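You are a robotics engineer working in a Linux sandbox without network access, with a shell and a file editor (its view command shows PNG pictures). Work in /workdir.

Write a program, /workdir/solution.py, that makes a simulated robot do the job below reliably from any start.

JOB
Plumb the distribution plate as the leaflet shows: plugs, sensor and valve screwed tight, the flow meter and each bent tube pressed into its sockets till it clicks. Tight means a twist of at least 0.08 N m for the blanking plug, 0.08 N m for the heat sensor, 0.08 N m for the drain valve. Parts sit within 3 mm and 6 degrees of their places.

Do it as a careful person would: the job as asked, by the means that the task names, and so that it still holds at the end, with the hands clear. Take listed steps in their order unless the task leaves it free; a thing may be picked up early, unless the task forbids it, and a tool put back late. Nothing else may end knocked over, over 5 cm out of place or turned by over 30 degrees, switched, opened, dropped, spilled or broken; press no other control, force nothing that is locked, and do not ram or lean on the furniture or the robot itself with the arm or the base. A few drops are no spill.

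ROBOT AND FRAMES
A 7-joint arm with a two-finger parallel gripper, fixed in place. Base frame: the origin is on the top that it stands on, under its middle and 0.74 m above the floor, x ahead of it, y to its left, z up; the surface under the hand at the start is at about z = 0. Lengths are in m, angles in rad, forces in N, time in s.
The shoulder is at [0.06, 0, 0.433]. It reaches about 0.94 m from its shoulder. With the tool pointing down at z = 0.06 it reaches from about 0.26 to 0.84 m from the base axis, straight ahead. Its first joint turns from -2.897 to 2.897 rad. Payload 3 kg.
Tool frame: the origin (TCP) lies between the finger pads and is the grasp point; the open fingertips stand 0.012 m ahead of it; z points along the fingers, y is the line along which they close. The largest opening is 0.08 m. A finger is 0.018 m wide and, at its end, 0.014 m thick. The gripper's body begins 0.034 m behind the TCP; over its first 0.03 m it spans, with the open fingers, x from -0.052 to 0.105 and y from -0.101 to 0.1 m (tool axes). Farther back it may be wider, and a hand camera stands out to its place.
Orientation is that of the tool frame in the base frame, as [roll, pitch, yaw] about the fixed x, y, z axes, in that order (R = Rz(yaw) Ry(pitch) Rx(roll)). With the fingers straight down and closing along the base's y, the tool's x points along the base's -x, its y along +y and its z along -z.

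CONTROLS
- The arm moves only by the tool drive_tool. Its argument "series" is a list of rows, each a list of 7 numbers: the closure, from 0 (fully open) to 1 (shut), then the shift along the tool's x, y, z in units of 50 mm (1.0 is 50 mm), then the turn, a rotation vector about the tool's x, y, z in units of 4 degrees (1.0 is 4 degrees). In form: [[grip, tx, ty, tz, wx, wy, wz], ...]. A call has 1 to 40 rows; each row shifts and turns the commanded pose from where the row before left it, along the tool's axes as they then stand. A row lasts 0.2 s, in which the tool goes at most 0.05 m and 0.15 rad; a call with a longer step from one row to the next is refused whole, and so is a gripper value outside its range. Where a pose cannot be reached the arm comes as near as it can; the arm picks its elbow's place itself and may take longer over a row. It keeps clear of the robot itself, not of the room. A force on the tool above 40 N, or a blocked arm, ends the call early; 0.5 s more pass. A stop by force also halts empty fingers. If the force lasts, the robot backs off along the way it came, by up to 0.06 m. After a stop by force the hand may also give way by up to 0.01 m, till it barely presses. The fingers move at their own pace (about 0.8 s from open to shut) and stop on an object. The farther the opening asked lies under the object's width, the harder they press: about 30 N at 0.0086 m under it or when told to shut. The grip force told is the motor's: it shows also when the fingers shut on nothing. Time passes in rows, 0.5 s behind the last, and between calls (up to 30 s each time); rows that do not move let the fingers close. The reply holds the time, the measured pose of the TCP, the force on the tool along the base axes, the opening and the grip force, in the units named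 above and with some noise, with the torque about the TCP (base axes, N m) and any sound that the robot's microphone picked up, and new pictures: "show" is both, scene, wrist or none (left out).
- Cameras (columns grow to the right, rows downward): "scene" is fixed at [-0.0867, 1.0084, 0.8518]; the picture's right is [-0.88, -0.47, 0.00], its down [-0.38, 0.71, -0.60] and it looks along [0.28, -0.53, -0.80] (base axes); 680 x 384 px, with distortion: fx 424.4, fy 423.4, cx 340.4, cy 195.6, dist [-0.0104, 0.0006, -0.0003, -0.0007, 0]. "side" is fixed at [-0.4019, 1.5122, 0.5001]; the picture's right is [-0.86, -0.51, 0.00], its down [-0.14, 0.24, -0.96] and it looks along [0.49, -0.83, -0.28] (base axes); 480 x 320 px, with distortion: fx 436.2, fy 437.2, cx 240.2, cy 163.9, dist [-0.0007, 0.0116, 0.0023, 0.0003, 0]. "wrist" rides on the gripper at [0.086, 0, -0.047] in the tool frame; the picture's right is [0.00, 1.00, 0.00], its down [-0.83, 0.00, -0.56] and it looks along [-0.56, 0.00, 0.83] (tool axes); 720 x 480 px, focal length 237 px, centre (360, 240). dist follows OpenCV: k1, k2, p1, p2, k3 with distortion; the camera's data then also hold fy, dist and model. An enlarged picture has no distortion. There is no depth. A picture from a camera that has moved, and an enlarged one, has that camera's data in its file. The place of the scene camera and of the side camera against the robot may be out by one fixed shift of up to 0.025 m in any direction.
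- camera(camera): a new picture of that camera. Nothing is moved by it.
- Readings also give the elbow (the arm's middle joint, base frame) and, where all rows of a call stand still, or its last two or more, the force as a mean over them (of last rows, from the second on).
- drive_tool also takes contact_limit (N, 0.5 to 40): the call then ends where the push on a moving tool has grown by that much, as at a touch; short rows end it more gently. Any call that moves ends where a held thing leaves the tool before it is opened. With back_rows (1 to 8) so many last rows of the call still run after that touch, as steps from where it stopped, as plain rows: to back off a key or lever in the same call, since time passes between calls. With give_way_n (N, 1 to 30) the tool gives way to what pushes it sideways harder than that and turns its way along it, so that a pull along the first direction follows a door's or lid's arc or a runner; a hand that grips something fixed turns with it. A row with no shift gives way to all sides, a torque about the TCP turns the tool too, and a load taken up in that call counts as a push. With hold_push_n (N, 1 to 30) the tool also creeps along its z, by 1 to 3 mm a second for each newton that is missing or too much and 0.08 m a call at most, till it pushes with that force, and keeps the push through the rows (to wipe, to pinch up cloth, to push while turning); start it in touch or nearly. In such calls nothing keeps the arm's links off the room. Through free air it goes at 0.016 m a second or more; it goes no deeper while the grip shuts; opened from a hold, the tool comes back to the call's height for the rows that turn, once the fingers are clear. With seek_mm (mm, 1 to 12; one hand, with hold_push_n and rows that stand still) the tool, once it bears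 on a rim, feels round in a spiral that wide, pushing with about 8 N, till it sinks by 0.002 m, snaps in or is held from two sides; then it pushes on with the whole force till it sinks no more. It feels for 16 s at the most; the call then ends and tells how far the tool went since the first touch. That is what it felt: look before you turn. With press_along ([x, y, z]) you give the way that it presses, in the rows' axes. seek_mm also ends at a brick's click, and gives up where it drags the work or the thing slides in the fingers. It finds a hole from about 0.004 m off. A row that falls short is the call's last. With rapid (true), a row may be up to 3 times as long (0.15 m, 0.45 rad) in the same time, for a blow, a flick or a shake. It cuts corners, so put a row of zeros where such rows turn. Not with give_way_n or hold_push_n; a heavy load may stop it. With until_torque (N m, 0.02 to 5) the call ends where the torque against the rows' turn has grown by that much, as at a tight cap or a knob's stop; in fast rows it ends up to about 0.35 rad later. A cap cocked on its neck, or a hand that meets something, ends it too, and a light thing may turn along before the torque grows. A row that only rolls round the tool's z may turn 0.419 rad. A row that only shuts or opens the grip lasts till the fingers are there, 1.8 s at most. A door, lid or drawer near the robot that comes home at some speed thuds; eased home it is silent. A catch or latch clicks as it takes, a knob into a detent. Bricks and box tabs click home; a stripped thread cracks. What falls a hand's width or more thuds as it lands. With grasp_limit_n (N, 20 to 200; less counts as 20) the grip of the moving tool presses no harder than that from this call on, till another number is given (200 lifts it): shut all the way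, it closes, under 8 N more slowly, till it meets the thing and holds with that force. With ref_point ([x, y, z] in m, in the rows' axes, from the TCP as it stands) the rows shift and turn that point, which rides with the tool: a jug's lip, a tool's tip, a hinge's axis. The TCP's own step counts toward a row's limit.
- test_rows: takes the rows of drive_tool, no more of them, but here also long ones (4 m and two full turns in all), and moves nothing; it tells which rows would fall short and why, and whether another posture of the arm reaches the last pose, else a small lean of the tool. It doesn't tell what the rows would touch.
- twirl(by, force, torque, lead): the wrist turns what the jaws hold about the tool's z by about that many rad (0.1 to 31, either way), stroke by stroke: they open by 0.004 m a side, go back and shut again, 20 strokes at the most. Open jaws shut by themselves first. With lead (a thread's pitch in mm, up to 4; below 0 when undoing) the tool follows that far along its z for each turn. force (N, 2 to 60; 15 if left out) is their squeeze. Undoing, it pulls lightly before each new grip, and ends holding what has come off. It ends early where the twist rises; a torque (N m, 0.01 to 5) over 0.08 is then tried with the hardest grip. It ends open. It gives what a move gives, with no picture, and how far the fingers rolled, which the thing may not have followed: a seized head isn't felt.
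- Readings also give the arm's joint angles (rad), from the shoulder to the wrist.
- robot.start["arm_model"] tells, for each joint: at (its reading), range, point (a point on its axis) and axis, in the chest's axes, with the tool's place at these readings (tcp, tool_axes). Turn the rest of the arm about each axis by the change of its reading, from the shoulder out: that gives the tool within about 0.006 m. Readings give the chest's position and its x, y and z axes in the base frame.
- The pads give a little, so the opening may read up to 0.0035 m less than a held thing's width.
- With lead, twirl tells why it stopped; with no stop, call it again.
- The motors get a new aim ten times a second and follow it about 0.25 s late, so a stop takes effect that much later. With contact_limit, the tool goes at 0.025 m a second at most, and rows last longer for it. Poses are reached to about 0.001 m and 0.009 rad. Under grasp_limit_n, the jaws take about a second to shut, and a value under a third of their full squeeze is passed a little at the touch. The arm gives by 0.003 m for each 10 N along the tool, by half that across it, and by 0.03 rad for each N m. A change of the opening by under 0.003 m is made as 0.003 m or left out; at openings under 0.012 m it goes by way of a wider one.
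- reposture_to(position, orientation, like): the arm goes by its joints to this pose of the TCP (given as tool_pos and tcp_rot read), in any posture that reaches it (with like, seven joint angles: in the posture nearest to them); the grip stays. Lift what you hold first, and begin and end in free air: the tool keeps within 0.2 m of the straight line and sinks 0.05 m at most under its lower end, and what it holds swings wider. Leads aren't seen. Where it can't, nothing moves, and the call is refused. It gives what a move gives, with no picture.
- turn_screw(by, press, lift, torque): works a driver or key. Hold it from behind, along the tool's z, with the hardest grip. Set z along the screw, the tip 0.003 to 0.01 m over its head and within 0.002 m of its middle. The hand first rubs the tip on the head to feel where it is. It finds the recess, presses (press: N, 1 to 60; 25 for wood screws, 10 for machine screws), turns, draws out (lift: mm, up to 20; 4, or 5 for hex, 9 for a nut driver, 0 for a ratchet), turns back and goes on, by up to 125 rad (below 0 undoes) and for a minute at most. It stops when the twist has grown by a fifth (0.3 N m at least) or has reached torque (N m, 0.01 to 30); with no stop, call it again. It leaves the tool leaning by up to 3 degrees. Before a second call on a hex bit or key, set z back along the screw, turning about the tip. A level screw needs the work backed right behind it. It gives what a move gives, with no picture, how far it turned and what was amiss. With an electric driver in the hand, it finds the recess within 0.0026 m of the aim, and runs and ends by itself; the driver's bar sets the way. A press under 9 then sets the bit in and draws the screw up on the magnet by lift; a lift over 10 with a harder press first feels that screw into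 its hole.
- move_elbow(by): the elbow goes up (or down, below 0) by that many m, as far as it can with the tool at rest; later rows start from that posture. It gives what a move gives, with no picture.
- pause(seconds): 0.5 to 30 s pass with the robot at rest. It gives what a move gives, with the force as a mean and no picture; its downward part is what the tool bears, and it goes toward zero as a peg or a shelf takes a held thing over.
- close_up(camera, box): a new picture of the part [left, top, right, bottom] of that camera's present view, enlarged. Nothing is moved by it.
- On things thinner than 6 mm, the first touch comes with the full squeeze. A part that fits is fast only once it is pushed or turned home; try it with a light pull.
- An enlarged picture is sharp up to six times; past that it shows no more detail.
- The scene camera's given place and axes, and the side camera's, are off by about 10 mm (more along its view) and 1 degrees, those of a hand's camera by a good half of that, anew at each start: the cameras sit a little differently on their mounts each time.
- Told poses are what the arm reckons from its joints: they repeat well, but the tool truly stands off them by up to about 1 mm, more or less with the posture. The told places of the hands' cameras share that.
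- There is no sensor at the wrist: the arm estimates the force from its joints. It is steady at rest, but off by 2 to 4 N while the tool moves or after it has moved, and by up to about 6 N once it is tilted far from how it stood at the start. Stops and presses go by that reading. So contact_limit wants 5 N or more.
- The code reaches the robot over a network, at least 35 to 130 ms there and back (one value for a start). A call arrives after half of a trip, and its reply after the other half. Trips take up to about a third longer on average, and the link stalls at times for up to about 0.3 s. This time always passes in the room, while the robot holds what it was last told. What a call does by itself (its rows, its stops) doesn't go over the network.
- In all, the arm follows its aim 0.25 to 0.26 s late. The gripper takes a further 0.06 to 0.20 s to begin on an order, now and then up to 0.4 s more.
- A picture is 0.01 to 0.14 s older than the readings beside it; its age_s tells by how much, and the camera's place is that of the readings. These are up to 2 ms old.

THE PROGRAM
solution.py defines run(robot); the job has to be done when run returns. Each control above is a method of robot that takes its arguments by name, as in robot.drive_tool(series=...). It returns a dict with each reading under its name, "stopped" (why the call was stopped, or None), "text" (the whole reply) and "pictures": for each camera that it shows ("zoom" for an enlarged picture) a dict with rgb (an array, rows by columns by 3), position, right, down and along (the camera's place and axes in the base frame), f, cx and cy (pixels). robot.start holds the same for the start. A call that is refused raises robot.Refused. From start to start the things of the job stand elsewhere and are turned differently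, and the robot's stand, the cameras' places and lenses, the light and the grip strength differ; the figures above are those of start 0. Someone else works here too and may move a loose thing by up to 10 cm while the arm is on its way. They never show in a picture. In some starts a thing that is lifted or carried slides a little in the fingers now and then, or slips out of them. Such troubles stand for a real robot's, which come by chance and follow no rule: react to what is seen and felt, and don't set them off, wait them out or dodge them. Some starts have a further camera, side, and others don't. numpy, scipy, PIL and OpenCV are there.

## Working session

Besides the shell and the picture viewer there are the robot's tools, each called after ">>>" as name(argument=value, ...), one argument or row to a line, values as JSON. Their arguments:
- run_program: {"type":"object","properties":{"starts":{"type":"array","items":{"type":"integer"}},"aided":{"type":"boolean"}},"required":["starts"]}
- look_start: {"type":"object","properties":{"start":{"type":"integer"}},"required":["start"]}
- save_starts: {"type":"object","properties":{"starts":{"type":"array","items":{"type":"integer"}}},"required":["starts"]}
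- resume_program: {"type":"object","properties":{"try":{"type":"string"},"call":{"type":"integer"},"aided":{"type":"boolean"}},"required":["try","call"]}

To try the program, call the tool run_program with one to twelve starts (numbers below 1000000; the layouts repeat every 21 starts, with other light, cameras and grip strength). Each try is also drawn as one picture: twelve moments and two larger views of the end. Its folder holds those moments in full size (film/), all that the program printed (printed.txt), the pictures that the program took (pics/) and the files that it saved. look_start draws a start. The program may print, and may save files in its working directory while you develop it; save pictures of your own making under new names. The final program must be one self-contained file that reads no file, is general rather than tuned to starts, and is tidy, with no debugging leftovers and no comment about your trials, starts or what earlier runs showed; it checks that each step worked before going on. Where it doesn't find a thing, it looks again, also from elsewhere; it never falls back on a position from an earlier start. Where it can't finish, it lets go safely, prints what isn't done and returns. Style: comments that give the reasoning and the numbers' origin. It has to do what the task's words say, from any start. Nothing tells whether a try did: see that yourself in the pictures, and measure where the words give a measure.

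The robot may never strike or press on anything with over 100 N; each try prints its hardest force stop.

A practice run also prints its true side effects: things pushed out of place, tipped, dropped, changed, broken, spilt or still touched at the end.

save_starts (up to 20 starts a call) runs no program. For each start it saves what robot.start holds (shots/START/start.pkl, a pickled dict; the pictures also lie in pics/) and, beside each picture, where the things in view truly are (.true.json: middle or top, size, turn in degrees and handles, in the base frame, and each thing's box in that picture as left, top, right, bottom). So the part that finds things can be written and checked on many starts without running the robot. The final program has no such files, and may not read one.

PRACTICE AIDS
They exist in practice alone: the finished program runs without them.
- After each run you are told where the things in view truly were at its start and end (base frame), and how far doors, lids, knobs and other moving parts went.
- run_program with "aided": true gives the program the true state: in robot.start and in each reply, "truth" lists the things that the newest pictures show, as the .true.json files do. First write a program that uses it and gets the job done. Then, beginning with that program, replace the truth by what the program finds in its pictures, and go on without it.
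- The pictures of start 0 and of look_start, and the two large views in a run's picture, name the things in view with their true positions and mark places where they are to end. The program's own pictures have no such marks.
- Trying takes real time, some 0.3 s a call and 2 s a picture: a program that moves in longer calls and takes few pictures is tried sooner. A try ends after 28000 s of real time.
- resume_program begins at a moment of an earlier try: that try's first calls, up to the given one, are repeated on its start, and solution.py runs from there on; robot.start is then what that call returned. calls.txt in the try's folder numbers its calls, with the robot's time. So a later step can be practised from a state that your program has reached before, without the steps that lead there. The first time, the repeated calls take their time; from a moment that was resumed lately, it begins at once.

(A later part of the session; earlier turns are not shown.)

```bash
cd /workdir; cat src/70_grasp.py
```

```text
# ------------------------------------------------------------------------------------------------
# Choosing how to hold a part. Costs are in rough units of one extra move of a part.
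# ------------------------------------------------------------------------------------------------

PLAY = 0.004            # on either side of a part between the open fingers
STANDOFF = 0.05         # the hand comes and goes straight along its fingers for this far
MOST_TILT = 65 * DEG
STROKE = 60 * DEG       # one turn of the hand in screwing; short enough for the port next to the robot's stand
TIP_GAP, PALM_GAP = 0.0012, 0.0035      # arm and sight err by about 1 mm; the palm's shape is less sure
PALM_CORNERS = PALM_SKIN[ConvexHull(PALM_SKIN).vertices]
IN_THE_WAY = 1.2        # the cost of clearing one loose part away first
# Where on the pads a hold may lie (tool x and z), and the cost. The corners reach what lies flat.
PAD_SPOTS = [(0, 0.003, 0), (0, 0.0075, 0.1), (0.006, 0.0085, 0.3), (-0.006, 0.0085, 0.3)]

Grip = namedtuple('Grip', 'hand hold width rough')          # the hand and the hold in the part's frame
Move = namedtuple('Move', 'cost leaving grip turn goal blockers')       # leaving is the goal's share of the cost


def hand_skin(openings):
    """Points on the hand at each opening, and the gap that each point should keep."""
    tips = finger_skin(openings)
    points = np.concatenate([tips, np.broadcast_to(PALM_SKIN, (len(tips), *PALM_SKIN.shape))], 1)
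    return points, np.r_[np.full(tips.shape[1], TIP_GAP), np.full(len(PALM_SKIN), PALM_GAP)]


def backed(hands, by=STANDOFF):
    return hands @ frame(p=-Z * by)


def lifted(poses, by):
    return frame(p=Z * by) @ poses


def ride(poses, points):
    """Each set of points under its own pose."""
    return points @ poses[:, :3, :3].transpose(0, 2, 1) + poses[:, None, :3, 3]


def tilt(hands):
    return np.arccos(np.clip(-hands[..., 2, 2], -1, 1))


def squeeze(slack, ample=0.004):
    """The cost of a narrow margin; no margin at all rules a pose out."""
    return np.where(slack < 0, np.inf, 0.4 * (1 - np.minimum(slack / ample, 1)) ** 2)


def leaning(ups, widths):
    """The tilts of hands, given the third rows of their poses; endless if too great or if the hand is in the table."""
    angle = np.arccos(np.clip(-ups[:, 2], -1, 1))
    tip = ups[:, 3] + 0.012 * ups[:, 2] - 0.009 * abs(ups[:, 0]) - (widths / 2 + PLAY + 0.014) * abs(ups[:, 1])
    angle[(angle > MOST_TILT) | (tip < TIP_GAP)] = np.inf
    for some in batches(np.flatnonzero(np.isfinite(angle)), 10000):
        angle[some[(ups[some, :3] @ PALM_CORNERS.T).min(1) + ups[some, 3] < PALM_GAP]] = np.inf
    return angle


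class Grips:
    """All ways to take a part where it is: its holds, with the hand at any pitch and any spot of the pads.

    A round part counts as lying in any of its turns, which begin with a level x axis. Rolls and pitches
    are tried in steps; offset moves them on by parts of a step, to find a grip that lies in between.
    """

    def __init__(self, part, offset=(0, 0)):
        kind, self.part, self.turns = part.model, part, np.eye(4)[None]
        frames, widths, costs = (np.array(column) for column in zip(*kind.holds))
        if kind.screwed:
            self.turns = frame(rot(Z * (np.arctan2(-part.pose[2, 0], part.pose[2, 1]) + offset[0] * 15 * DEG))) @ kind.turns
        elif kind is not METER:
            frames = frames @ frame(rot(X * offset[0] * ROLL_STEP))
        # To stand up what lies takes nearly all the pitch that the hand's shape allows.
        step = 5 if lean(part.pose) > 10 * DEG else 7.5 if kind.screwed else 15
        pitches = (np.arange(0, 360, step) + offset[1] * step) * DEG
        ways = np.array([frame(rot(Y * pitch)) @ frame(p=[-x, 0, -z]) for pitch in pitches for x, z, _ in PAD_SPOTS])
        tilts = np.array([leaning((up @ frames @ ways).transpose(1, 0, 2).reshape(-1, 4), np.repeat(widths, len(ways)))
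                          for up in (part.pose @ self.turns)[:, 2]])
        usable = np.flatnonzero(np.isfinite(tilts).any(0))
        holds, way = np.divmod(usable, len(ways))
        self.tilts, self.hands = tilts[:, usable], frames[holds] @ ways[way]
        self.holds, self.widths, self.rough = frames[holds], widths[holds], costs[holds] >= ROUGH
        self.levers = length((frames[holds, :3, 3] - kind.skin.mean(0))[:, :2])
        self.costs = costs[holds] + 3 * self.levers + np.array(PAD_SPOTS)[way % len(PAD_SPOTS), 2]
        self.kind, self.starts = kind, part.pose @ self.turns

    def __getitem__(self, i):
        return Grip(self.hands[i], self.holds[i], self.widths[i], self.rough[i])

    def axial(self):
        """The grips in which a roll of the hand turns the part about its own axis."""
        return (tilt(self.hands) < DEG) & (length(self.hands[:, :2, 3]) < 0.001) & ~self.rough

    def fits(self, some):
        """Whether the hand gets round the part, and touches it with its pads only."""
        shut, wide = hand_skin(self.widths[some])[0], hand_skin(self.widths[some] + PLAY)[0]
        points = np.concatenate([ride(self.hands[some], shut), ride(backed(self.hands[some], 0.025), wide)], 1)
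        return distance([Thing(self.kind, np.eye(4))], points, 0.001).min(1) > -0.0008

    def blindness(self, some):
        """From 0 to 1, how little the hand's camera sees of the part's feet."""
        rim = np.array([rot(Z * k * np.pi / 4) @ [0.0075, 0, 0.002] for k in range(8)])
        points = np.tile((self.kind.feet[:, None] + rim).reshape(-1, 3), (len(some), 1, 1))
        in_hand = ride(np.linalg.inv(self.hands[some]), points)
        eyes = np.broadcast_to(carry(self.hands[some], CAMERA[None, :3, 3]), points.shape)
        seen = ~self.kind.shape.hides(points.reshape(-1, 3), eyes).reshape(len(some), -1)
        ahead = put(inv(CAMERA), in_hand)
        seen &= (abs(ahead[..., :2]) * FOCAL < ahead[..., 2:] * (CENTRE - 15)).all(-1)
        for width in np.unique(self.widths[some]):
            rows = self.widths[some] == width
            seen[rows] &= ~Shape(fingers(width)).hides(in_hand[rows].reshape(-1, 3), CAMERA[:3, 3]).reshape(rows.sum(), -1)
        # A foot seen from straight above tells little, even where nothing covers it.
        slant = length(unit(eyes - points)[..., :2])
        share = np.minimum((seen * np.minimum(slant / 0.3, 1)).reshape(len(some), -1, 8).sum(2) / 4, 1)
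        return 1 - 0.85 * share.max(1) - 0.15 * share.min(1)


def access(cell, part, poses, hands, widths):
    """What it costs to take or leave the part at each pose with each hand, and which loose parts are in the way."""
    skin, margins = hand_skin(np.minimum(widths + 2 * cell.play, OPEN))
    others = [thing for thing in cell.loose if thing is not part]
    slack, loose_slack = np.full(len(hands), 0.004), np.full((len(hands), len(others)), 0.004)
    alive = np.arange(len(hands))
    for back, up in (0, 0), (STANDOFF, 0), (0, 0.025), (0, 0.06), (STANDOFF, 0.05):
        gaps = np.maximum(margins, 0.003) if back else margins * cell.caution
        points = ride(lifted(backed(hands[alive], back), up), skin[alive])
        slack[alive] = np.minimum(slack[alive], (clearance(cell.fixtures + cell.fitted, points, 0.008) - gaps).min(1))
        points, alive = points[slack[alive] >= 0], alive[slack[alive] >= 0]
        if not len(alive):
            break
        # The part may touch its neighbours where it lies, but it must not be caught under one.
        load = carry(lifted(poses[alive], up / 2), part.model.skin[::3])
        for k, thing in enumerate(others):
            if length(hands[alive, :3, 3] - thing.pose[:3, 3]).min() < 0.35:
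                near = np.minimum((distance([thing], points, 0.009) - gaps).min(1) - 0.001,
                                  3 * (distance([thing], load, 0.001).min(1) + 0.001))
                loose_slack[alive, k] = np.minimum(loose_slack[alive, k], near)
    room = np.full(len(hands), -1.0)
    if len(alive):
        stations = np.concatenate([hands[alive], backed(hands[alive]), lifted(backed(hands[alive]), 0.03)])
        room[alive] = room_at(cell.arm, cell.fixtures, stations).reshape(3, -1).min(0)
    blocked = loose_slack < 0
    slack = np.minimum(slack, np.where(blocked, 1, loose_slack).min(1, initial=1))
    clearing = np.where(blocked, [np.inf if thing in cell.waiting else IN_THE_WAY + 2 * lean(thing.model.rests[0]) for thing in others], 0).sum(1)
    shunned = sum((abs(hands - failed)[:, :3] < [0.25, 0.25, 0.25, 0.015]).all((1, 2)) for failed in cell.failed)
    return (squeeze(slack) + squeeze(room - 0.04, 0.3) + clearing + 0.7 * shunned,
            [{thing for thing, flag in zip(others, row) if flag} for row in blocked])


def plan_move(cell, grips, goals, extra, limit, exact=False):
    """The cheapest way, under limit, to bring a part to one of the goals; None if there is none.

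    extra is a further cost for each grip. An exact move wants an upright hand and the feet in sight.
    The grips are tried in the order of their tilts' cost, till the rest cannot beat the best so far.
    """
    part, starts = grips.part, grips.starts
    if not len(goals) or np.all(extra >= limit):
        return None
    ending = leaning(goals[0, 2] @ grips.hands, grips.widths)       # the goals differ in spot and heading only
    bound = grips.costs + extra + (1.0 if exact else 0.3) * ending + 0.3 * grips.tilts
    order = np.argsort(bound, axis=None)[:min(np.isfinite(bound).sum(), 9000)]
    best, ends = None, {}
    for turn, some in (np.unravel_index(chunk, bound.shape) for chunk in batches(order, 60)):
        if bound[turn[0], some[0]] >= limit:
            break
        costs = bound[turn, some] + (0.6 * grips.blindness(some) if exact else 0)
        keep = (costs < limit) & grips.fits(some)
        if not keep.any():
            continue
        turn, some, costs = turn[keep], some[keep], costs[keep]
        taking, blockers = access(cell, part, starts[turn], starts[turn] @ grips.hands[some], grips.widths[some])
        for k in np.argsort(costs + taking):
            if costs[k] + taking[k] >= limit:
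                break
            g = some[k]
            if g not in ends:
                leaving, more = access(cell, part, goals, goals @ grips.hands[g], np.full(len(goals), grips.widths[g]))
                if exact and grips.kind.screwed:        # a stroke takes the hand on through the goals before it
                    sweep = [np.arange(len(goals)) - k for k in range(round(STROKE * len(goals) / 2 / np.pi) + 1)]
                    leaving, more = leaving[sweep].max(0), [set().union(*(more[i] for i in row)) for row in zip(*sweep)]
                ends[g] = leaving.min(), goals[leaving.argmin()], more[leaving.argmin()]
            cost = costs[k] + taking[k] + ends[g][0]
            if cost < limit:
                best, limit = Move(cost, ends[g][0], grips[g], grips.turns[turn[k]], ends[g][1], blockers[k] | ends[g][2]), cost - 0.06
    return best


def open_spots(cell, part, count=2):
    """Spots of the table with much room round them, well within reach.

    A part that is only in the way leaves the best spot to the parts that have to be gripped anew.
    """
    size = part.model.size
    grid = np.array([[x, y, 0] for x in np.arange(-0.38, 0.5 - size, 0.02) for y in np.arange(size - 0.33, 0.33 - size, 0.02)])
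    spots = put(cell.plate, grid) * [1, 1, 0]
    free = np.min([distance(cell.things(part), spots + Z * z, 0.25) for z in (0.01, 0.04, 0.08)], 0) - size
    remote = 0.6 * np.maximum(abs(length(spots[:, :2] - SHOULDER) - 0.53) - 0.1, 0) + 0.02 * length(spots - part.pose[:3, 3])
    if cell.waiting:
        free = np.minimum(free, length(spots - spots[np.argmax(np.minimum(free, 0.12) - remote)]) - size - 0.05)
    return spots[spread_out(spots, np.argsort(remote - np.minimum(free, 0.1)), 0.08, count)]


def parking(kind, pose, spots):
    """The pose, with the part's middle over each spot, at all headings."""
    pose = shifted(pose, -put(pose, kind.middle) * [1, 1, 0])
    return np.array([frame(rot(Z * k * np.pi / 6), spot) @ pose for spot in spots for k in range(12)])


def on_table(kind, pose):
    return shifted(pose, -Z * put(pose, kind.skin)[:, 2].min())


def height_of_weight(kind, pose):
    return put(on_table(kind, pose), kind.skin.mean(0))[2]


def landings(kind, rest):
    """Poses in which a part can be let go so that it ends in the rest, each with a cost.

    The hand cannot pitch by a full quarter turn close to the table. So the part may still lean, by
    two thirds of the angle at which it would tip, and may fall the last few mm.
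    """
    poses = [(rest, 0)]
    for side in 1, -1:
        for angle in side * np.array([3, 6, 12, 18]) * DEG:
            near, nearer = (height_of_weight(kind, rest @ frame(rot(X * angle * k))) for k in (1.6, 1.4))
            if near <= nearer:
                break
            poses.append((on_table(kind, rest @ frame(rot(X * angle))), 0.2 + 2 * abs(angle)))
    return sorted([(lifted(pose, drop), cost + 120 * drop) for pose, cost in poses for drop in (0, 0.003, 0.006)],
                  key=lambda row: row[1])


def plan_fitting(cell, grips, place):
    """The move that takes a part to its place at once, if one is to be had."""
    # A long tube that is pushed near one end does not click, and has to be gripped again.
    extra = np.where(grips.axial(), 0, np.inf) if grips.kind.screwed else np.minimum(grips.levers / 0.07, 0.8) ** 2
    return plan_move(cell, grips, place @ grips.kind.turns, extra, 7, exact=True)


def plan_pressing(cell, part):
    """A grip near the middle of a part that stands in its sockets already."""
    grips = Grips(part)
    return plan_move(cell, grips, part.pose[None], 20 * grips.levers, 7)


def plan_standing(cell, grips, limit=9):
    """A move that stands a part up at an open spot, if it can stand."""
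    kind, best = grips.kind, None
    if lean(kind.rests[0]) < DEG and limit > 1:
        spots = open_spots(cell, grips.part)
        for pose, cost in landings(kind, kind.rests[0])[:1 if lean(grips.starts[0]) < 10 * DEG else None]:
            extra = np.where(grips.rough, np.inf, 1 + cost)
            best = plan_move(cell, grips, parking(kind, pose, spots), extra, best.cost - 0.1 if best else limit) or best
    return best


def plan_lying(cell, grips, limit, useful=lambda pose: True):
    """A move that lays a part down at an open spot, in a pose that is useful."""
    kind, now = grips.kind, on_table(grips.kind, grips.starts[0])
    rests = sorted([rest for rest in kind.rests if 60 * DEG < lean(rest) < 100 * DEG], key=lambda rest: -rest[2, :3] @ now[2, :3])
    options = [(pose, np.where(grips.rough, np.inf, 1.5 + cost)) for rest in rests[:2] for pose, cost in landings(kind, rest)]
    if lean(now) < 120 * DEG and height_of_weight(kind, now) < height_of_weight(kind, rests[0]) + 0.008:
        options.insert(0, (lifted(now, 0.002), 1.5))
    spots, tries = open_spots(cell, grips.part, 3), 0
    for pose, extra in options:
        goals = parking(kind, pose, spots)
        while tries < 16 and (move := plan_move(cell, grips, goals, extra, limit)):
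            if useful(move.goal):
                return move
            tries += 1
            goals = goals[(np.array([apart(goal, move.goal) for goal in goals]) > [0.07, 40 * DEG]).any(1)]
    return None


def ever_bolder(cell):
    """Offsets for the grips to try while no move is found; in the second round the hand keeps less room."""
    for cell.caution, cell.play in (1, PLAY), (0.2, 0.6 * PLAY):
        yield from [(0, 0), (0.5, 0), (0, 0.5), (0.5, 0.5)]


def plan_aside(cell, part):
    """A move that takes a part out of the way."""
    for offset in ever_bolder(cell):
        grips = Grips(part, offset)
        if move := plan_standing(cell, grips) or plan_lying(cell, grips, 9):
            return move
    raise Trouble(f'there is no way to move the {part.model.name} aside')


def plan_step(cell, part, place):
    """The next move toward fitting a part, and whether it is the last: else it is parked for a better grip."""
    def grips_at(pose):
        grips = Grips(Thing(part.model, pose))
        grips.part = part
        return grips

    def useful(pose):
        settled = max(part.model.rests, key=lambda rest: rest[2, :3] @ pose[2, :3])
        pose = pose @ frame(swing(settled[2, :3], pose[2, :3]))
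        grips = grips_at(on_table(part.model, pose))
        return lean(settled) < DEG or plan_standing(cell, grips, 4.5) or plan_fitting(cell, grips, place)

    for offset in ever_bolder(cell):
        grips = Grips(part, offset)
        direct = plan_fitting(cell, grips, place)
        parked = plan_standing(cell, grips, direct.cost - 0.1 if direct else 9)
        if direct and parked:
            later = plan_fitting(cell, grips_at(parked.goal), place)
            if not later or parked.cost + later.cost > direct.cost:
                parked = None
        best = parked or direct
        if not best or best.blockers:       # getting it out as it lies may be easier than clearing the way
            parked = plan_lying(cell, grips, best.cost - best.leaving - 1.5 if best else 9, useful) or parked
        if parked or direct:
            return parked or direct, not parked
    raise Trouble(f'there is no way to take hold of the {part.model.name}')
```

```bash
cd /workdir; cat src/80_work.py
```

```text
# ------------------------------------------------------------------------------------------------
# Taking and leaving parts
# ------------------------------------------------------------------------------------------------

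GIVE = 0.0003           # m for each N that the arm gives along the tool
# Between the pads a part can slide and roll, but hardly shift across or swivel; in the frame of its hold.
SLIP = np.array([0.003, 0.0005, 0.003, 8 * DEG, 4 * DEG, 0.5 * DEG])


class Load:
    """A part in the fingers, with its pose in the tool frame and its width as the fingers read it."""

    def __init__(self, part, grip, pose, width):
        self.part, self.kind, self.grip, self.pose, self.width = part, part.model, grip, pose, width

    @property
    def skin(self):
        return put(self.pose, self.kind.skin[::3])


def check_hold(cell):
    """Notes where the held part is now, or that it is gone."""
    arm, load = cell.arm, cell.load
    load.part.pose = arm.pose @ load.pose
    if arm.width < 0.005:
        cell.load = None
        lose(cell, load.part)
        raise Trouble(f'the {load.kind.name} is not in the fingers')


def last_look(cell, part, move, views):
    """Sees from the standoff that the part is still there, and takes out the arm's error at this posture."""
    kind = part.model
    views = views + [cell.snap(put(part.pose, kind.skin), 40).grained(put(part.pose, kind.middle), 0.0005)]
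    sigma = np.array([0.0015] * 3 + [0.0003 / kind.size] * 3)
    pose, found, seen = fit_outline(kind, part.pose, views, screen(cell.things(part)), sigma, 0.0012, 0.0008, move.grip.hold)
    if seen[-1] > 3 and found[-1] / seen[-1] < 0.4 * found[:-1].sum() / seen[:-1].sum():
        raise Trouble(f'the {kind.name} has been moved')
    point = put(move.turn, move.grip.hold[:3, 3])
    part.pose = shifted(part.pose, put(pose, point) - put(part.pose, point))


def take(cell, part, move, views):
    """Closes the fingers on the part with the move's grip."""
    arm, kind, grip = cell.arm, part.model, move.grip
    arm.grip(grip.width + 2 * cell.play)
    cell.failed.append(part.pose @ move.turn @ grip.hand)       # till the move has worked
    travel(arm, backed(cell.failed[-1]), cell.things())
    last_look(cell, part, move, views)
    hand = part.pose @ move.turn @ grip.hand
    if not arm.reaches([hand]):
        raise Trouble(f'the {kind.name} is out of reach')
    go(arm, [backed(hand, 0.035)])
    if feel(arm, backed(hand, 0.003)):
        feel(arm, hand)
    # A hand that stopped short will do as long as the pads, which end at z = 0.012, still cover the hold.
    pose = shifted(inv(grip.hand), put(inv(arm.pose), hand[:3, 3]) * [1, 0, 1])
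    if put(pose, grip.hold[:3, 3])[2] > 0.0105 or apart(arm.pose, hand)[0] > 0.006:
        raise Trouble(f'the fingers met something on their way to the {kind.name}')
    arm.grip(0)
    cell.load = Load(part, grip, pose, arm.width)
    check_hold(cell)
    if not grip.rough and abs(arm.width - grip.width + 0.0007) > 0.003:
        let_go(cell)
        raise Trouble(f'the fingers did not close squarely on the {kind.name}')


def lift_off(cell):
    """Lifts the held part clear of what it stood in. Tells whether it came free; else it is left as it was."""
    start = cell.arm.pose
    free = feel(cell.arm, lifted(start, 0.03), 12)
    if not free and cell.arm.width > 0.005:
        feel(cell.arm, start)
    check_hold(cell)
    return free


def let_go(cell):
    """Opens the fingers round the part, and draws them back."""
    arm, load = cell.arm, cell.load
    load.part.pose, cell.load = arm.pose @ load.pose, None
    arm.grip(max(load.width, load.grip.width) + 2 * cell.play)
    if not feel(arm, backed(arm.pose, 0.035)):
        raise Trouble('the fingers are caught')
    go(arm, [backed(arm.pose, STANDOFF - 0.035)])


def relax(arm, idle):
    """Takes the push off, so that the hand does not spring down when it opens."""
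    for _ in range(4):
        push = arm.force[2] - idle[2]
        if push < 4:
            break
        go(arm, [lifted(arm.pose, GIVE * (push - 1))], rest=2)


def carry_to(cell, goal, height):
    """Brings the held part to a height over the goal."""
    try:
        travel(cell.arm, lifted(goal, height) @ inv(cell.load.pose), cell.things(cell.load.part), cell.load.skin)
    finally:
        check_hold(cell)


def second_view(cell, part, error=np.eye(4)):
    """The part as the fixed camera sees it, in a list that is empty if that camera could not be calibrated.

    The hand's camera sees a held tube edge-on, and so cannot tell how far it has slid along the pads.
    error takes the plate's true pose to the one that it seems to have from the hand.
    """
    if not cell.scene_known:
        return []
    view = cell.snap_from_afar(put(part.pose, part.model.skin))
    view.pose = error @ view.pose
    return [view]


def fit_in_hand(cell, views, wobble):
    """Finds the held part's pose anew, also where it has slid by more than a fit reaches. Gives its score."""
    load, hand = cell.load, cell.arm.pose
    kind, hold = load.kind, load.grip.hold
    views = [view.grained(hand[:3, 3], 0.00025) for view in views]

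    def fitted(pose, trust):
        pose, found, seen = fit_outline(kind, pose, views, screen(cell.fitted), SLIP, 0.0015, wobble, hold)
        return trust * found.sum() / (seen.sum() + 3), pose

    slips = np.random.default_rng(0).normal(size=(2500, 6)) * SLIP * np.linspace(0.3, 2, 2500)[:, None]
    poses = hand @ load.pose @ hold @ np.array([nudge(slip) for slip in slips]) @ inv(hold)
    poses, scores = climb(kind, poses[np.argsort(-rough_score(kind, poses, views))[:30]], views)
    others = poses[spread_out(signature(kind, poses), np.argsort(-scores), 0.002, 3)]
    score, pose = best_first([fitted(hand @ load.pose, 1)] + [fitted(pose, 0.9) for pose in others])[0]
    load.pose = inv(hand) @ pose
    check_hold(cell)
    return score


def set_down(cell, goal):
    """Puts the held part down on the table, about at the goal."""
    arm, load = cell.arm, cell.load
    carry_to(cell, goal, 0.025)
    if not load.grip.rough:
        fit_in_hand(cell, second_view(cell, load.part) + [cell.snap(put(load.part.pose, load.kind.skin))], 0.001)
    hand = goal @ inv(load.pose)
    if least_gap(cell.things(load.part), [hand], np.r_[PALM_SKIN, finger_skin(load.width + 2 * cell.play)])[0] < -0.001:
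        hand = goal @ load.grip.hand        # the part has slid too far for the hand to make up for it
    feel(arm, lifted(hand, 0.012))
    arm.follow([], rest=3)
    idle = arm.force
    feel(arm, hand, 7)
    check_hold(cell)
    relax(arm, idle)
    let_go(cell)


# ------------------------------------------------------------------------------------------------
# Fitting parts
# ------------------------------------------------------------------------------------------------

LEAD = 0.001337         # of the threads, measured over their three turns
TIGHT = 0.15            # N m; nearly twice the least that counts as tight, and the threads bear it
PRESS = 28              # N; push fits need 24 N at most, and the force reading is off by up to 4 N
HOME = 0.002            # seated parts show within 1 mm of their seats, and loose ones stand 2 to 4 mm higher


def mouth(kind):
    """The height of the holes' rims over a seated part's feet."""
    return (PORT_TOP if kind.screwed else SOCKET_TOP) - SEATED


def look_at_place(cell, part, place):
    """Pictures of the part and its place, and the place as it shows from the hand, with the arm's error in it."""
    # The spacing of the next sockets tells the plate's distance.
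    around = put(place, part.model.feet)[:, None] + np.r_[np.eye(3)[:2], -np.eye(3)[:2]] * 0.045
    view = cell.snap(np.r_[put(part.pose, part.model.skin), around.reshape(-1, 3)])
    sigma = np.array([0.001, 0.001, 0.0006, 0.004, 0.004, 0.004])
    plate, found, seen = fit_outline(PLATE, cell.plate, [view], screen(cell.fitted + cell.loose), sigma, 0.0015,
                                     pivot=inv(cell.plate) @ place)
    if found[0] < 0.2 * seen[0]:
        raise Trouble('the plate does not show clearly')
    error = plate @ inv(cell.plate)
    return second_view(cell, part, error) + [view], error @ place


def aim(cell, place):
    """Looks at the held part over its place. Gives the pose of the hand that puts it there."""
    load = cell.load
    check_hold(cell)
    views, goal = look_at_place(cell, load.part, place)
    if fit_in_hand(cell, views, 0.0002) < 0.2:
        raise Trouble(f'the {load.kind.name} does not show clearly in the fingers')
    hand = goal @ inv(load.pose)
    if load.kind.screwed:           # the hand stays upright, since it is to turn about its own axis
        if tilt(load.pose) > 8 * DEG:
            raise Trouble(f'the {load.kind.name} sits askew in the fingers')
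        hand = shifted(place @ load.grip.hand, goal[:3, 3] - (place @ load.grip.hand @ load.pose)[:3, 3])
    points = np.r_[PALM_SKIN, finger_skin(load.width + 0.004)]
    if least_gap(cell.things(load.part), [hand], points)[0] < -0.001 or not cell.arm.reaches([hand]):
        raise Trouble(f'the {load.kind.name} has slid too far in the fingers')
    return hand


def steer(arm, load, hand, heights):
    """Lowers the part to the heights over the hand's goal in turn. Gives how far its feet are off at the end.

    Joints that stand still stick, so errors are best taken out on the way down.
    """
    for height in heights:
        go(arm, [lifted(hand, height)], 0.004, rest=2)
    feet = put(load.pose, load.kind.feet)
    return length((put(arm.pose, feet) - put(hand, feet))[:, :2]).max()


def bear_down(cell, idle, force, done=lambda: False):
    """Lowers the hand in steps worth 4 N till it pushes with the force, or done() holds. Tells which."""
    for _ in range(30):
        if done():
            return True
        if cell.arm.force[2] - idle[2] > force:
            break
        go(cell.arm, [lifted(cell.arm.pose, -4 * GIVE)], rest=2)
        check_hold(cell)
    return False


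def lower_in(cell, place):
    """Sets the held part's feet into their holes. Gives the force that the idle hand reads."""
    arm, load = cell.arm, cell.load
    rim = mouth(load.kind)
    carry_to(cell, place, rim + 0.022)
    steer(arm, load, aim(cell, place), rim + np.array([0.012, 0.008]))
    for _ in range(4):
        hand = aim(cell, place)
        for _ in range(3):
            if steer(arm, load, hand, rim + np.array([0.005, 0.003, 0.0015])) < 0.0004:
                break
        idle = arm.force

        def under(height):
            return arm.pose[2, 3] - hand[2, 3] < height

        if load.kind.screwed:       # its thread meets the port's 0.3 mm under the rim
            bear_down(cell, idle, 4, lambda: under(rim - 0.002))
            if under(rim + 0.002):
                return idle
        else:                       # its feet slide down to 3 mm over their seats
            if not bear_down(cell, idle, 12, lambda: under(0.005)):
                relax(arm, idle)
                arm.follow([], rest=5, hold_push_n=10, seek_mm=3, press_along=(-arm.pose[2, :3]).tolist())
                check_hold(cell)
            if under(0.007):
                return idle
        relax(arm, idle)
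        go(arm, [lifted(hand, rim + 0.008)], 0.004, rest=2)
    raise Trouble(f'the {load.kind.name} does not go into its holes')


def turn(cell, way):
    """Screws the held part in (way 1) or out (-1), stroke by stroke. Gives why the last stroke was stopped."""
    arm, start, turned = cell.arm, cell.arm.pose, 0.0
    for _ in range(round(4.5 * 2 * np.pi / STROKE)):        # the threads have three turns
        reply = arm.note(cell.robot.twirl(by=way * STROKE, lead=way * LEAD * 1000, torque=TIGHT))
        arm.opening, turned = arm.width, turned + abs(reply['fingers rolled'])
        if reply['stopped']:
            return reply['stopped']
        go(arm, [lifted(start, -way * LEAD * turned / 2 / np.pi)], rest=2)
    return ''


def screw_in(cell):
    """Screws the held part in. Tells whether it came tight."""
    return 'twist' in turn(cell, 1)


def press_in(cell, idle):
    """Presses the held part down till it clicks. Tells whether it did, or else withstands a light pull."""
    arm = cell.arm
    fast = bear_down(cell, idle, PRESS, lambda: any('snap' in sound for sound in arm.sounds))
    relax(arm, idle)
    if not fast:
        start = arm.pose
        go(arm, [lifted(start, 0.003)], rest=3)
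        fast = arm.pose[2, 3] - start[2, 3] < 0.0012 and arm.force[2] - idle[2] < -3
        go(arm, [lifted(arm.pose, -0.003)], rest=2)
    return fast


def height_over_seat(cell, part, place):
    """How high the part's feet stand over their seats; endless if it does not show there."""
    part.pose = place
    views, goal = look_at_place(cell, part, place)
    views = [view.grained(goal[:3, 3], 0.00025) for view in views]
    sigma = np.array([0.0002, 0.0002, 0.003, 0.01, 0.02, 0.002])
    fits = [fit_outline(part.model, lifted(goal, rise), views, screen(cell.things(part)), sigma, 0.0015, 0.0002)
            for rise in (0, 0.003)]
    score, pose = best_first([(found.sum() / (seen.sum() + 3), pose) for pose, found, seen in fits])[0]
    return put(inv(goal) @ pose, part.model.feet)[:, 2].max() if score > 0.25 else np.inf


def in_its_holes(part, place):
    feet = put(part.pose, part.model.feet)[:, None] - put(place, part.model.feet)
    return length(feet).min(1).max() < mouth(part.model) + 0.001 and lean(part.pose) < 10 * DEG


def advance(cell, part, place):
    """Makes one move toward fitting the part. Tells whether it is fitted now."""
    arm, cell.waiting = cell.arm, []
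    views = locate(cell, part)
    begun = in_its_holes(part, place)
    move = begun and (plan_fitting(cell, Grips(part), place) if part.model.screwed else plan_pressing(cell, part))
    move, last = (move, True) if move else plan_step(cell, part, place)
    while move.blockers:
        cell.waiting.append(part)
        part, begun, last = max(move.blockers, key=lambda thing: thing.model.size), False, False
        views = locate(cell, part)
        move = plan_aside(cell, part)
    take(cell, part, move, views)
    arm.sounds.clear()
    idle = arm.force
    # A thread that has not caught is lifted and aimed anew; a part that stands in its sockets is only pressed.
    if not (begun and last and not part.model.screwed) and lift_off(cell):
        cell.failed.pop()
        if not last:
            set_down(cell, move.goal)
            return False
        idle = lower_in(cell, move.goal)
    elif not begun:
        let_go(cell)
        raise Trouble(f'the {part.model.name} is caught')
    fast = screw_in(cell) if part.model.screwed else press_in(cell, idle)
    let_go(cell)
    if not fast:
        raise Trouble(f"the {part.model.name} did not {'come tight' if part.model.screwed else 'click'}")
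    if height_over_seat(cell, part, move.goal) > HOME:
        raise Trouble(f'the {part.model.name} does not sit at its place')
    cell.loose.remove(part)
    cell.fitted.append(part)
    return True


# ------------------------------------------------------------------------------------------------
# The job
# ------------------------------------------------------------------------------------------------


def clear_hand(cell):
    """Puts down what the hand still holds, in the rest that is nearest to how it is held, and draws back."""
    arm, load = cell.arm, cell.load
    if load:
        arm.grip(0)
        check_hold(cell)
        lift_off(cell)
        kind, now = load.kind, load.part.pose
        rest = max(kind.rests, key=lambda rest: rest[2, :3] @ now[2, :3])
        poses = [now @ frame(swing(rest[2, :3], now[2, :3])), now]
        goals = np.concatenate([parking(kind, on_table(kind, pose), open_spots(cell, load.part, 3)) for pose in poses])
        costs, blockers = access(cell, load.part, goals, goals @ inv(load.pose), np.full(len(goals), load.width))
        costs += 10 * np.array([len(some) for some in blockers]) + (np.arange(len(goals)) >= len(goals) / 2)
        load.grip = load.grip._replace(hand=inv(load.pose))
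        set_down(cell, goals[np.argmin(costs)])
    elif least_gap(cell.things(), [arm.pose], finger_skin(arm.width))[0] < 0.02:
        feel(arm, backed(arm.pose, 0.04))


def persist(cell, action, tries):
    """Repeats the action till it tells of success, and clears the hand after any trouble."""
    troubled = False
    for _ in range(tries):
        try:
            if troubled:
                clear_hand(cell)
            troubled = False
            if action():
                return True
        except (Trouble, cell.robot.Refused) as trouble:
            print(f'Trying again, since {trouble}.')
            troubled = True
    return False


def look_over_table(cell):
    settle_doubts(cell, take_stock(cell, cell.survey()))
    return True


def work_on(cell, kind, place):
    """Finds a part of the kind and advances it by one move. Tells whether it is fitted now."""
    while cell.lost:
        part = cell.lost.pop()
        search(cell, part.model, put(part.pose, part.model.middle))
    parts = [part for part in cell.loose if part.model is kind]
    if not parts:
        search(cell, kind)
        return False
    part = min(parts, key=lambda part: (not in_its_holes(part, place), part.troubles // 2, lean(part.pose)))
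    part.troubles += 1
    fitted = advance(cell, part, place)
    part.troubles -= 1
    return fitted


def withdraw(cell):
    clear_hand(cell)
    cell.arm.follow([lifted(cell.arm.pose, 0.1)])
    return True


def run(robot):
    cell = Cell(robot)
    if persist(cell, lambda: look_over_table(cell), 3):
        for kind, place in STEPS:
            if not persist(cell, lambda: work_on(cell, kind, cell.plate @ place), 16):
                break
    persist(cell, lambda: withdraw(cell), 3)
    left = [kind.name for kind, _ in STEPS[len(cell.fitted):]]
    print('Not done: ' + ', '.join(left) + '.' if left else 'All parts are fitted.')
```

```bash
cd /workdir; cat src/10_base.py src/15_plan.py src/20_arm.py src/55_motion.py
```

```text
from collections import namedtuple
from functools import cached_property

import cv2
import numpy as np
from scipy.linalg import block_diag
from scipy.ndimage import maximum_filter
from scipy.optimize import least_squares
from scipy.spatial import ConvexHull
from scipy.spatial.transform import Rotation

# ------------------------------------------------------------------------------------------------
# Frames. A pose is a 4 x 4 matrix; lengths are in m, angles in rad.
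# ------------------------------------------------------------------------------------------------

X, Y, Z = np.eye(3)
DEG = np.pi / 180


def frame(R=np.eye(3), p=(0, 0, 0)):
    T = np.eye(4)
    T[:3, :3], T[:3, 3] = R, p
    return T


def inv(T):
    return frame(T[:3, :3].T, -T[:3, :3].T @ T[:3, 3])


def put(T, points):
    return np.asarray(points) @ T[:3, :3].T + T[:3, 3]


def carry(poses, points):
    """The points under each of many poses."""
    return np.asarray(points) @ poses[:, :3, :3].transpose(0, 2, 1) + poses[:, None, :3, 3]


def rot(vector):
    return cv2.Rodrigues(np.asarray(vector, float))[0]


def rotvec(R):
    return Rotation.from_matrix(R).as_rotvec()


def nudge(step):
    """The pose made of a shift and a rotation vector."""
    return frame(rot(step[3:6]), step[:3])


def shifted(T, by):
    return frame(T[:3, :3], T[:3, 3] + by)


def unit(v):
    return v / np.maximum(np.linalg.norm(v, axis=-1, keepdims=True), 1e-12)


def length(v):
    return np.sqrt(np.einsum('...i,...i', v, v))


def wrap(angle):
    return (angle + np.pi) % (2 * np.pi) - np.pi


def swing(a, b):
    """The smallest rotation that takes direction a to direction b."""
    axis = np.cross(a, b)
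    return rot(unit(axis) * np.arctan2(length(axis), a @ b))


def lean(T, axis=2):
    """How far one of the pose's axes is from pointing straight up."""
    return np.arccos(np.clip(T[2, axis], -1, 1))


def apart(A, B):
    """Distance and angle between two poses."""
    return length(A[:3, 3] - B[:3, 3]), length(rotvec(A[:3, :3].T @ B[:3, :3]))


def hand_down(heading):
    """Fingers straight down, with the hand's camera looking toward the heading."""
    return rot(Z * heading) @ np.diag([-1.0, 1.0, -1.0])


def batches(rows, size):
    return [rows[i:i + size] for i in range(0, len(rows), size)]


def spread_out(points, order, gap, most):
    """The first of the points in the given order that are at least gap apart."""
    chosen = []
    while len(order) and len(chosen) < most:
        chosen.append(order[0])
        order = order[length(points[order] - points[order[0]]) > gap]
    return np.array(chosen, int)


class Trouble(Exception):
    """A step did not go as planned; the caller looks again and tries anew."""


# ------------------------------------------------------------------------------------------------
# The plate. Its frame lies on the table under its middle: x runs along the columns and y along the
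# rows of the leaflet's view from above. Sizes were triangulated from pictures of the hand's camera.
# ------------------------------------------------------------------------------------------------

PITCH = 0.05
PLATE_TOP, PORT_TOP, SOCKET_TOP = 0.026, 0.033, 0.041
SOCKET_RADIUS, PORT_RADIUS = 0.011, 0.0103
CHANNEL_HALF_WIDTH = 0.0085
PORTS = [(0, 0), (2, 0), (3, 0), (5, 0), (5, 3)]
NODES = [(c, r) for c in range(6) for r in range(4) if (c, r) not in [(1, 2), (2, 1), (4, 1)]]
CHANNELS = [((0, 3), (0, 2)), ((1, 3), (2, 3)), ((3, 3), (2, 2)), ((4, 3), (5, 3)), ((5, 3), (5, 2)),
            ((3, 2), (4, 2)), ((0, 1), (0, 0)), ((1, 1), (3, 1)), ((1, 0), (3, 0)), ((4, 0), (5, 0)),
            ((5, 0), (5, 1))]


def node(column_row, z=0.0):
    return np.array([(column_row[0] - 2.5) * PITCH, (column_row[1] - 1.5) * PITCH, z])


# ------------------------------------------------------------------------------------------------
# The arm
# ------------------------------------------------------------------------------------------------

SHOULDER = np.array([0.06, 0.0])
OPEN = 0.08                         # the gripper's largest opening
SPIN_LOW, SPIN_HIGH = -2.07, 3.64   # heading of the hand against the arm's own, from the last joint's range


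def polar(T):
    """A hand pose as radius, bearing and height about the shoulder, tilt vector and spin."""
    x, y = T[:2, 3] - SHOULDER
    bearing = np.arctan2(y, x)
    R = rot(-Z * bearing) @ T[:3, :3]
    tilt = swing(-Z, R[:, 2])
    back = -(tilt.T @ R)[:, 0]
    middle = (SPIN_LOW + SPIN_HIGH) / 2
    spin = middle + wrap(np.arctan2(back[1], back[0]) - middle)
    return np.array([np.hypot(x, y), bearing, T[2, 3], *rotvec(tilt)[:2], spin])


def from_polar(c):
    R = rot(Z * c[1]) @ rot([c[3], c[4], 0]) @ hand_down(c[5])
    return frame(R, [*(SHOULDER + c[0] * np.array([np.cos(c[1]), np.sin(c[1])])), c[2]])


def arc(A, B):
    """Poses from A to B round the shoulder, so that neither the body nor the wrist's stop is crossed."""
    a, b = polar(A), polar(B)
    n = int(max(abs(b[1] - a[1]) / 0.35, abs(b[5] - a[5]) / 0.8, length(b[3:5] - a[3:5]) / 0.5)) + 1
    return [from_polar(a + (b - a) * k / n) for k in range(1, n)] + [B]


class Kinematics:
    """The arm's joints after robot.start['arm_model'], for many poses at once."""

    def __init__(self, start):
        model, chest = start['arm_model'], np.array(start['chest position'])
        self.at, self.axes = np.array(model['at']), unit(np.array(model['axis']))
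        self.points = np.array(model['point']) + chest
        self.low, self.high = np.array(model['range']).T
        self.tool = frame(np.array(model['tool_axes']).T, np.array(model['tcp']) + chest)

    def forward(self, q):
        """Tool poses, Jacobians, and the middles of wrist and forearm."""
        R, p = np.tile(np.eye(3), (len(q), 1, 1)), np.zeros((len(q), 3))
        axes, points = [], []
        for i in range(7):
            axes.append(R @ self.axes[i])
            points.append(R @ self.points[i] + p)
            R = R @ Rotation.from_rotvec(np.outer(q[:, i] - self.at[i], self.axes[i])).as_matrix()
            p = points[-1] - R @ self.points[i]
        T = np.tile(np.eye(4), (len(q), 1, 1))
        T[:, :3, :3], T[:, :3, 3] = R @ self.tool[:3, :3], R @ self.tool[:3, 3] + p
        J = np.stack([np.c_[np.cross(a, T[:, :3, 3] - b), a] for a, b in zip(axes, points)], 2)
        return T, J, np.stack([points[4], 0.7 * points[4] + 0.3 * points[3]], 1)

    def solve(self, poses, like=None):
        """Postures for the poses (elbow up, or like the given one), and their room to the joints' stops.

        The room is below 0 where no posture was found.
        """
        poses = np.asarray(poses)
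        q = np.zeros((len(poses), 7)) + ([0, 0.3, 0, 2.3, 0, 0.7, 0] if like is None else like)
        if like is None:
            c = np.array([polar(T) for T in poses])
            q[:, 0], q[:, 6] = c[:, 1], -c[:, 5]
        # Joints 3 and 5 are dear, so that the elbow leaves the arm's plane only where it has to.
        ease = np.array([1, 1, 0.15, 1, 0.5, 1, 1])
        for _ in range(25):
            T, J, _ = self.forward(q)
            turn = Rotation.from_matrix(poses[:, :3, :3] @ T[:, :3, :3].transpose(0, 2, 1)).as_rotvec()
            error = np.c_[poses[:, :3, 3] - T[:, :3, 3], turn]
            WJt = (J * ease).transpose(0, 2, 1)
            step = (WJt @ np.linalg.solve(J @ WJt + 1e-4 * np.eye(6), error[..., None]))[..., 0]
            q = np.clip(q + step * np.minimum(1, 0.4 / (abs(step).max(1, keepdims=True) + 1e-9)), self.low, self.high)
        room = np.minimum(q - self.low, self.high - q).min(1)
        return q, np.where(length(error) < 0.002, room, -1)

    def reach_folded(self, poses):
        """Which poses close to the body are reached with the elbow swung out, as the robot does by itself."""
        c = np.array([polar(T) for T in poses])
        side = np.sign(c[:, 5] - (SPIN_LOW + SPIN_HIGH) / 2)       # the one that unwinds the last joint
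        like = [0, -0.55, 0, 2.9, 0, 0.5, 0] + np.outer(side, [1.4, 0, -2.0, 0, -1.7, 0, 1.1])
        like[:, [0, 6]] += c[:, [1, 5]] * [1, -1]
        return (self.solve(poses, like)[1] >= 0) & (c[:, 0] > 0.205)


class Arm:
    """Turns poses into the robot's rows. Each move starts from the measured pose, so errors do not add up."""

    def __init__(self, robot):
        self.robot = robot
        self.joints = Kinematics(robot.start)
        self.opening, self.sounds = OPEN, []
        self.note(robot.start)

    def note(self, reply):
        self.reply = reply
        self.pose = frame(Rotation.from_euler('xyz', reply['tcp_rot']).as_matrix(), reply['tool_pos'])
        self.force, self.width = np.array(reply['ft_force']), reply['grip_width']
        self.posture = np.array(reply['joint angles'])
        self.sounds += [line for line in reply['text'].splitlines() if line.startswith('heard')]
        return reply

    def rows(self, poses, step=0.045, turn=0.14):
        rows, A = [], self.pose
        for B in poses:
            shift, spin = B[:3, 3] - A[:3, 3], rotvec(A[:3, :3].T @ B[:3, :3])
            n = int(np.ceil(max(length(shift) / step, length(spin) / turn)))
            for k in range(n):
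                R = A[:3, :3] @ rot(spin * k / n)
                rows.append([1 - self.opening / OPEN, *(R.T @ shift / n / 0.05), *(spin / n / (4 * DEG))])
            A = B
        return np.array(rows).tolist()

    def follow(self, poses, step=0.045, rest=1, **options):
        """Goes straight from pose to pose. Tells whether the whole way was gone."""
        rows = self.rows(poses, step) + [[1 - self.opening / OPEN] + [0.0] * 6] * rest
        return not any(self.note(self.robot.drive_tool(series=some, **options))['stopped'] for some in batches(rows, 40))

    def reaches(self, poses):
        try:
            rows = self.rows(poses, 0.12, 0.5)
            return not rows or 'fall short' not in self.robot.test_rows(series=rows)['text']
        except self.robot.Refused:
            return False

    def reposture(self, T, posture):
        """Goes to T by the joints. Tells whether it got there."""
        angles = Rotation.from_matrix(T[:3, :3]).as_euler('xyz')
        try:
            self.note(self.robot.reposture_to(position=T[:3, 3].tolist(), orientation=angles.tolist(),
                                              like=posture.tolist()))
        except self.robot.Refused:
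            return False
        return not self.reply['stopped']

    def grip(self, opening):
        self.opening = float(np.clip(opening, 0, OPEN))
        self.follow([])

# ------------------------------------------------------------------------------------------------
# Moving through free air
# ------------------------------------------------------------------------------------------------

NO_LOAD = np.zeros((0, 3))
FINGER_SKIN = Shape(fingers(0.01)).skin(0.005)
PALM_SKIN = np.concatenate([skin[(skin[:, 2] > -0.065) == front] for front in (True, False)
                            for skin in [Shape(PALM).skin(0.01 if front else 0.02)]])


def finger_skin(opening):
    """Points on the fingers at an opening, or at each of many."""
    return FINGER_SKIN + np.multiply.outer(np.asarray(opening) / 2 - 0.005, np.sign(FINGER_SKIN[:, 1:2]) * Y)


def least_gap(things, hands, points, most=0.03):
    """For each hand pose, how near the points that ride on the hand come to anything."""
    hands = np.asarray(hands)
    return clearance(things, points @ hands[:, :3, :3].transpose(0, 2, 1) + hands[:, None, :3, 3], most).min(1)


def wrist_clear(arm, things, postures):
    """Whether wrist and forearm, which reach up to 0.1 m from their middles, touch nothing.

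    The robot keeps them off its own stand by itself.
    """
    return clearance([thing for thing in things if thing is not STAND], arm.joints.forward(postures)[2], 0.11).min(1) > 0.1


def room_at(arm, things, hands):
    """The joints' room at each pose of the hand; below 0 where the arm cannot be, and little where it has to fold."""
    hands = np.asarray(hands)
    postures, room = arm.joints.solve(hands)
    room = np.where(wrist_clear(arm, things, postures), room, -1)
    near = (room < 0.05) & (length(hands[:, :2, 3] - SHOULDER) < 0.33)
    if near.any():
        room[near] = np.where(arm.joints.reach_folded(hands[near]), 0.05, room[near])
    return room


def between(poses, gap=0.02):
    """Poses along straight moves, so close that no point of the hand jumps by much more than gap."""
    dense = [poses[0]]
    for A, B in zip(poses, poses[1:]):
        shift, turn = B[:3, 3] - A[:3, 3], rotvec(B[:3, :3] @ A[:3, :3].T)
        n = int((length(shift) + 0.12 * length(turn)) / gap) + 1
        dense += [frame(rot(turn * k / n) @ A[:3, :3], A[:3, 3] + shift * k / n) for k in range(1, n + 1)]
    return dense


def way_up(arm, things, T, height):
    """Two poses on the way from T to the height: straight up as far as the arm can, then to where it has room."""
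    column = [shifted(T, Z * rise) for rise in np.arange(height - T[2, 3], 0, -0.02)] + [T]
    inward = np.r_[unit(T[:2, 3] - SHOULDER), 0] * np.sign(0.55 - polar(T)[0])      # the arm is at ease 0.55 m out
    level = [shifted(column[0], inward * s) for s in np.arange(0, 0.17, 0.02)]
    top = column[np.argmax(np.r_[room_at(arm, things, column)[:-1], 0] >= 0)]
    return top, level[np.argmax(arm.joints.solve(level)[1] > 0.03)]


def passable(things, poses, points):
    """Whether a short way is clear, or at least hardly narrower than at its first pose."""
    gaps = least_gap(things, between(poses, 0.01), points)
    return gaps.min() > min(0.002, gaps[0] - 0.001)


def cross_over(arm, goal, things, load):
    """Takes the hand up, over and down to the goal, by the lowest way that is clear. Tells whether there is one.

    A carried part stays low, so that it would not fall far; the empty hand stays above the tallest
    part, since parts may have been moved since they were seen.
    """
    points = np.r_[PALM_SKIN, finger_skin(arm.width), load]
    hanging = max(-(points @ T[2, :3]).min() for T in (arm.pose, goal))
    lowest = hanging + (0.05 if len(load) else 0.12)
    for height in np.arange(max(lowest, min(arm.pose[2, 3], goal[2, 3])), 0.5, 0.02):
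        (top, here), (over, there) = way_up(arm, things, arm.pose, height), way_up(arm, things, goal, height)
        (final,), room = arm.joints.solve([there])
        if room[0] < 0 or not (passable(things, [arm.pose, top, here], points) and passable(things, [goal, over, there], points)):
            continue
        # Rows are the more exact way, but they let the elbow wander; a move by the joints puts it back.
        (now,), _ = arm.joints.solve([here], arm.posture)
        swept = np.linspace(now, final, int(abs(final - now).sum() / 0.06) + 2)
        by_joints = (least_gap(things, arm.joints.forward(swept)[0], points).min() >= 0.025 and
                     wrist_clear(arm, things, swept).all())
        if by_joints and not len(load) and go_by_joints(arm, [top, here], there, final, [over, goal]):
            return True
        path = [here, *arc(here, there)]
        if (least_gap(things, between(path), points).min() >= 0.015 and room_at(arm, things, between(path, 0.06)).min() >= 0
                and arm.reaches([top, *path, over, goal])):
            go(arm, [top, *path, over, goal])
            return True
        if by_joints and len(load) and go_by_joints(arm, [top, here], there, final, [over, goal]):
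            return True
    return False


def travel(arm, goal, things, load=NO_LOAD):
    """Takes the hand, with the points of its load, to the goal; if need be by way of a pose high in the arm's middle."""
    if cross_over(arm, goal, things, load):
        return
    for pose in arm.pose, goal:
        middle = from_polar([0.45, polar(pose)[1], 0.38, 0, 0, (SPIN_LOW + SPIN_HIGH) / 2])
        if cross_over(arm, middle, things, load) and cross_over(arm, goal, things, load):
            return
    raise Trouble('there is no clear way to a pose')


def go(arm, poses, step=0.045, rest=1):
    """A move that nothing is expected to stop."""
    if not arm.follow(poses, step, rest):
        raise Trouble(f"the arm was stopped: {arm.reply['stopped']}")


def go_by_joints(arm, up, there, posture, down):
    if apart(up[-1], arm.pose)[0] > 0.002:
        go(arm, up)
    if not arm.reposture(there, posture):
        return False
    if apart(down[-1], there)[0] > 0.002:
        if not arm.reaches(down):
            raise Trouble('a pose is out of reach')
        go(arm, down)
    return True


def feel(arm, pose, limit=10):
    """Goes slowly to the pose, and stops at a touch. Tells whether it got there.

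    The force reading jumps by some N when the arm sets off, so only a second stop at the same place counts.
    """
    last = np.inf
    for _ in range(5):
        if arm.follow([pose], 0.003, contact_limit=limit):
            return True
        left = apart(arm.pose, pose)[0]
        if left > last - 0.001:
            break
        last = left
    return False
```

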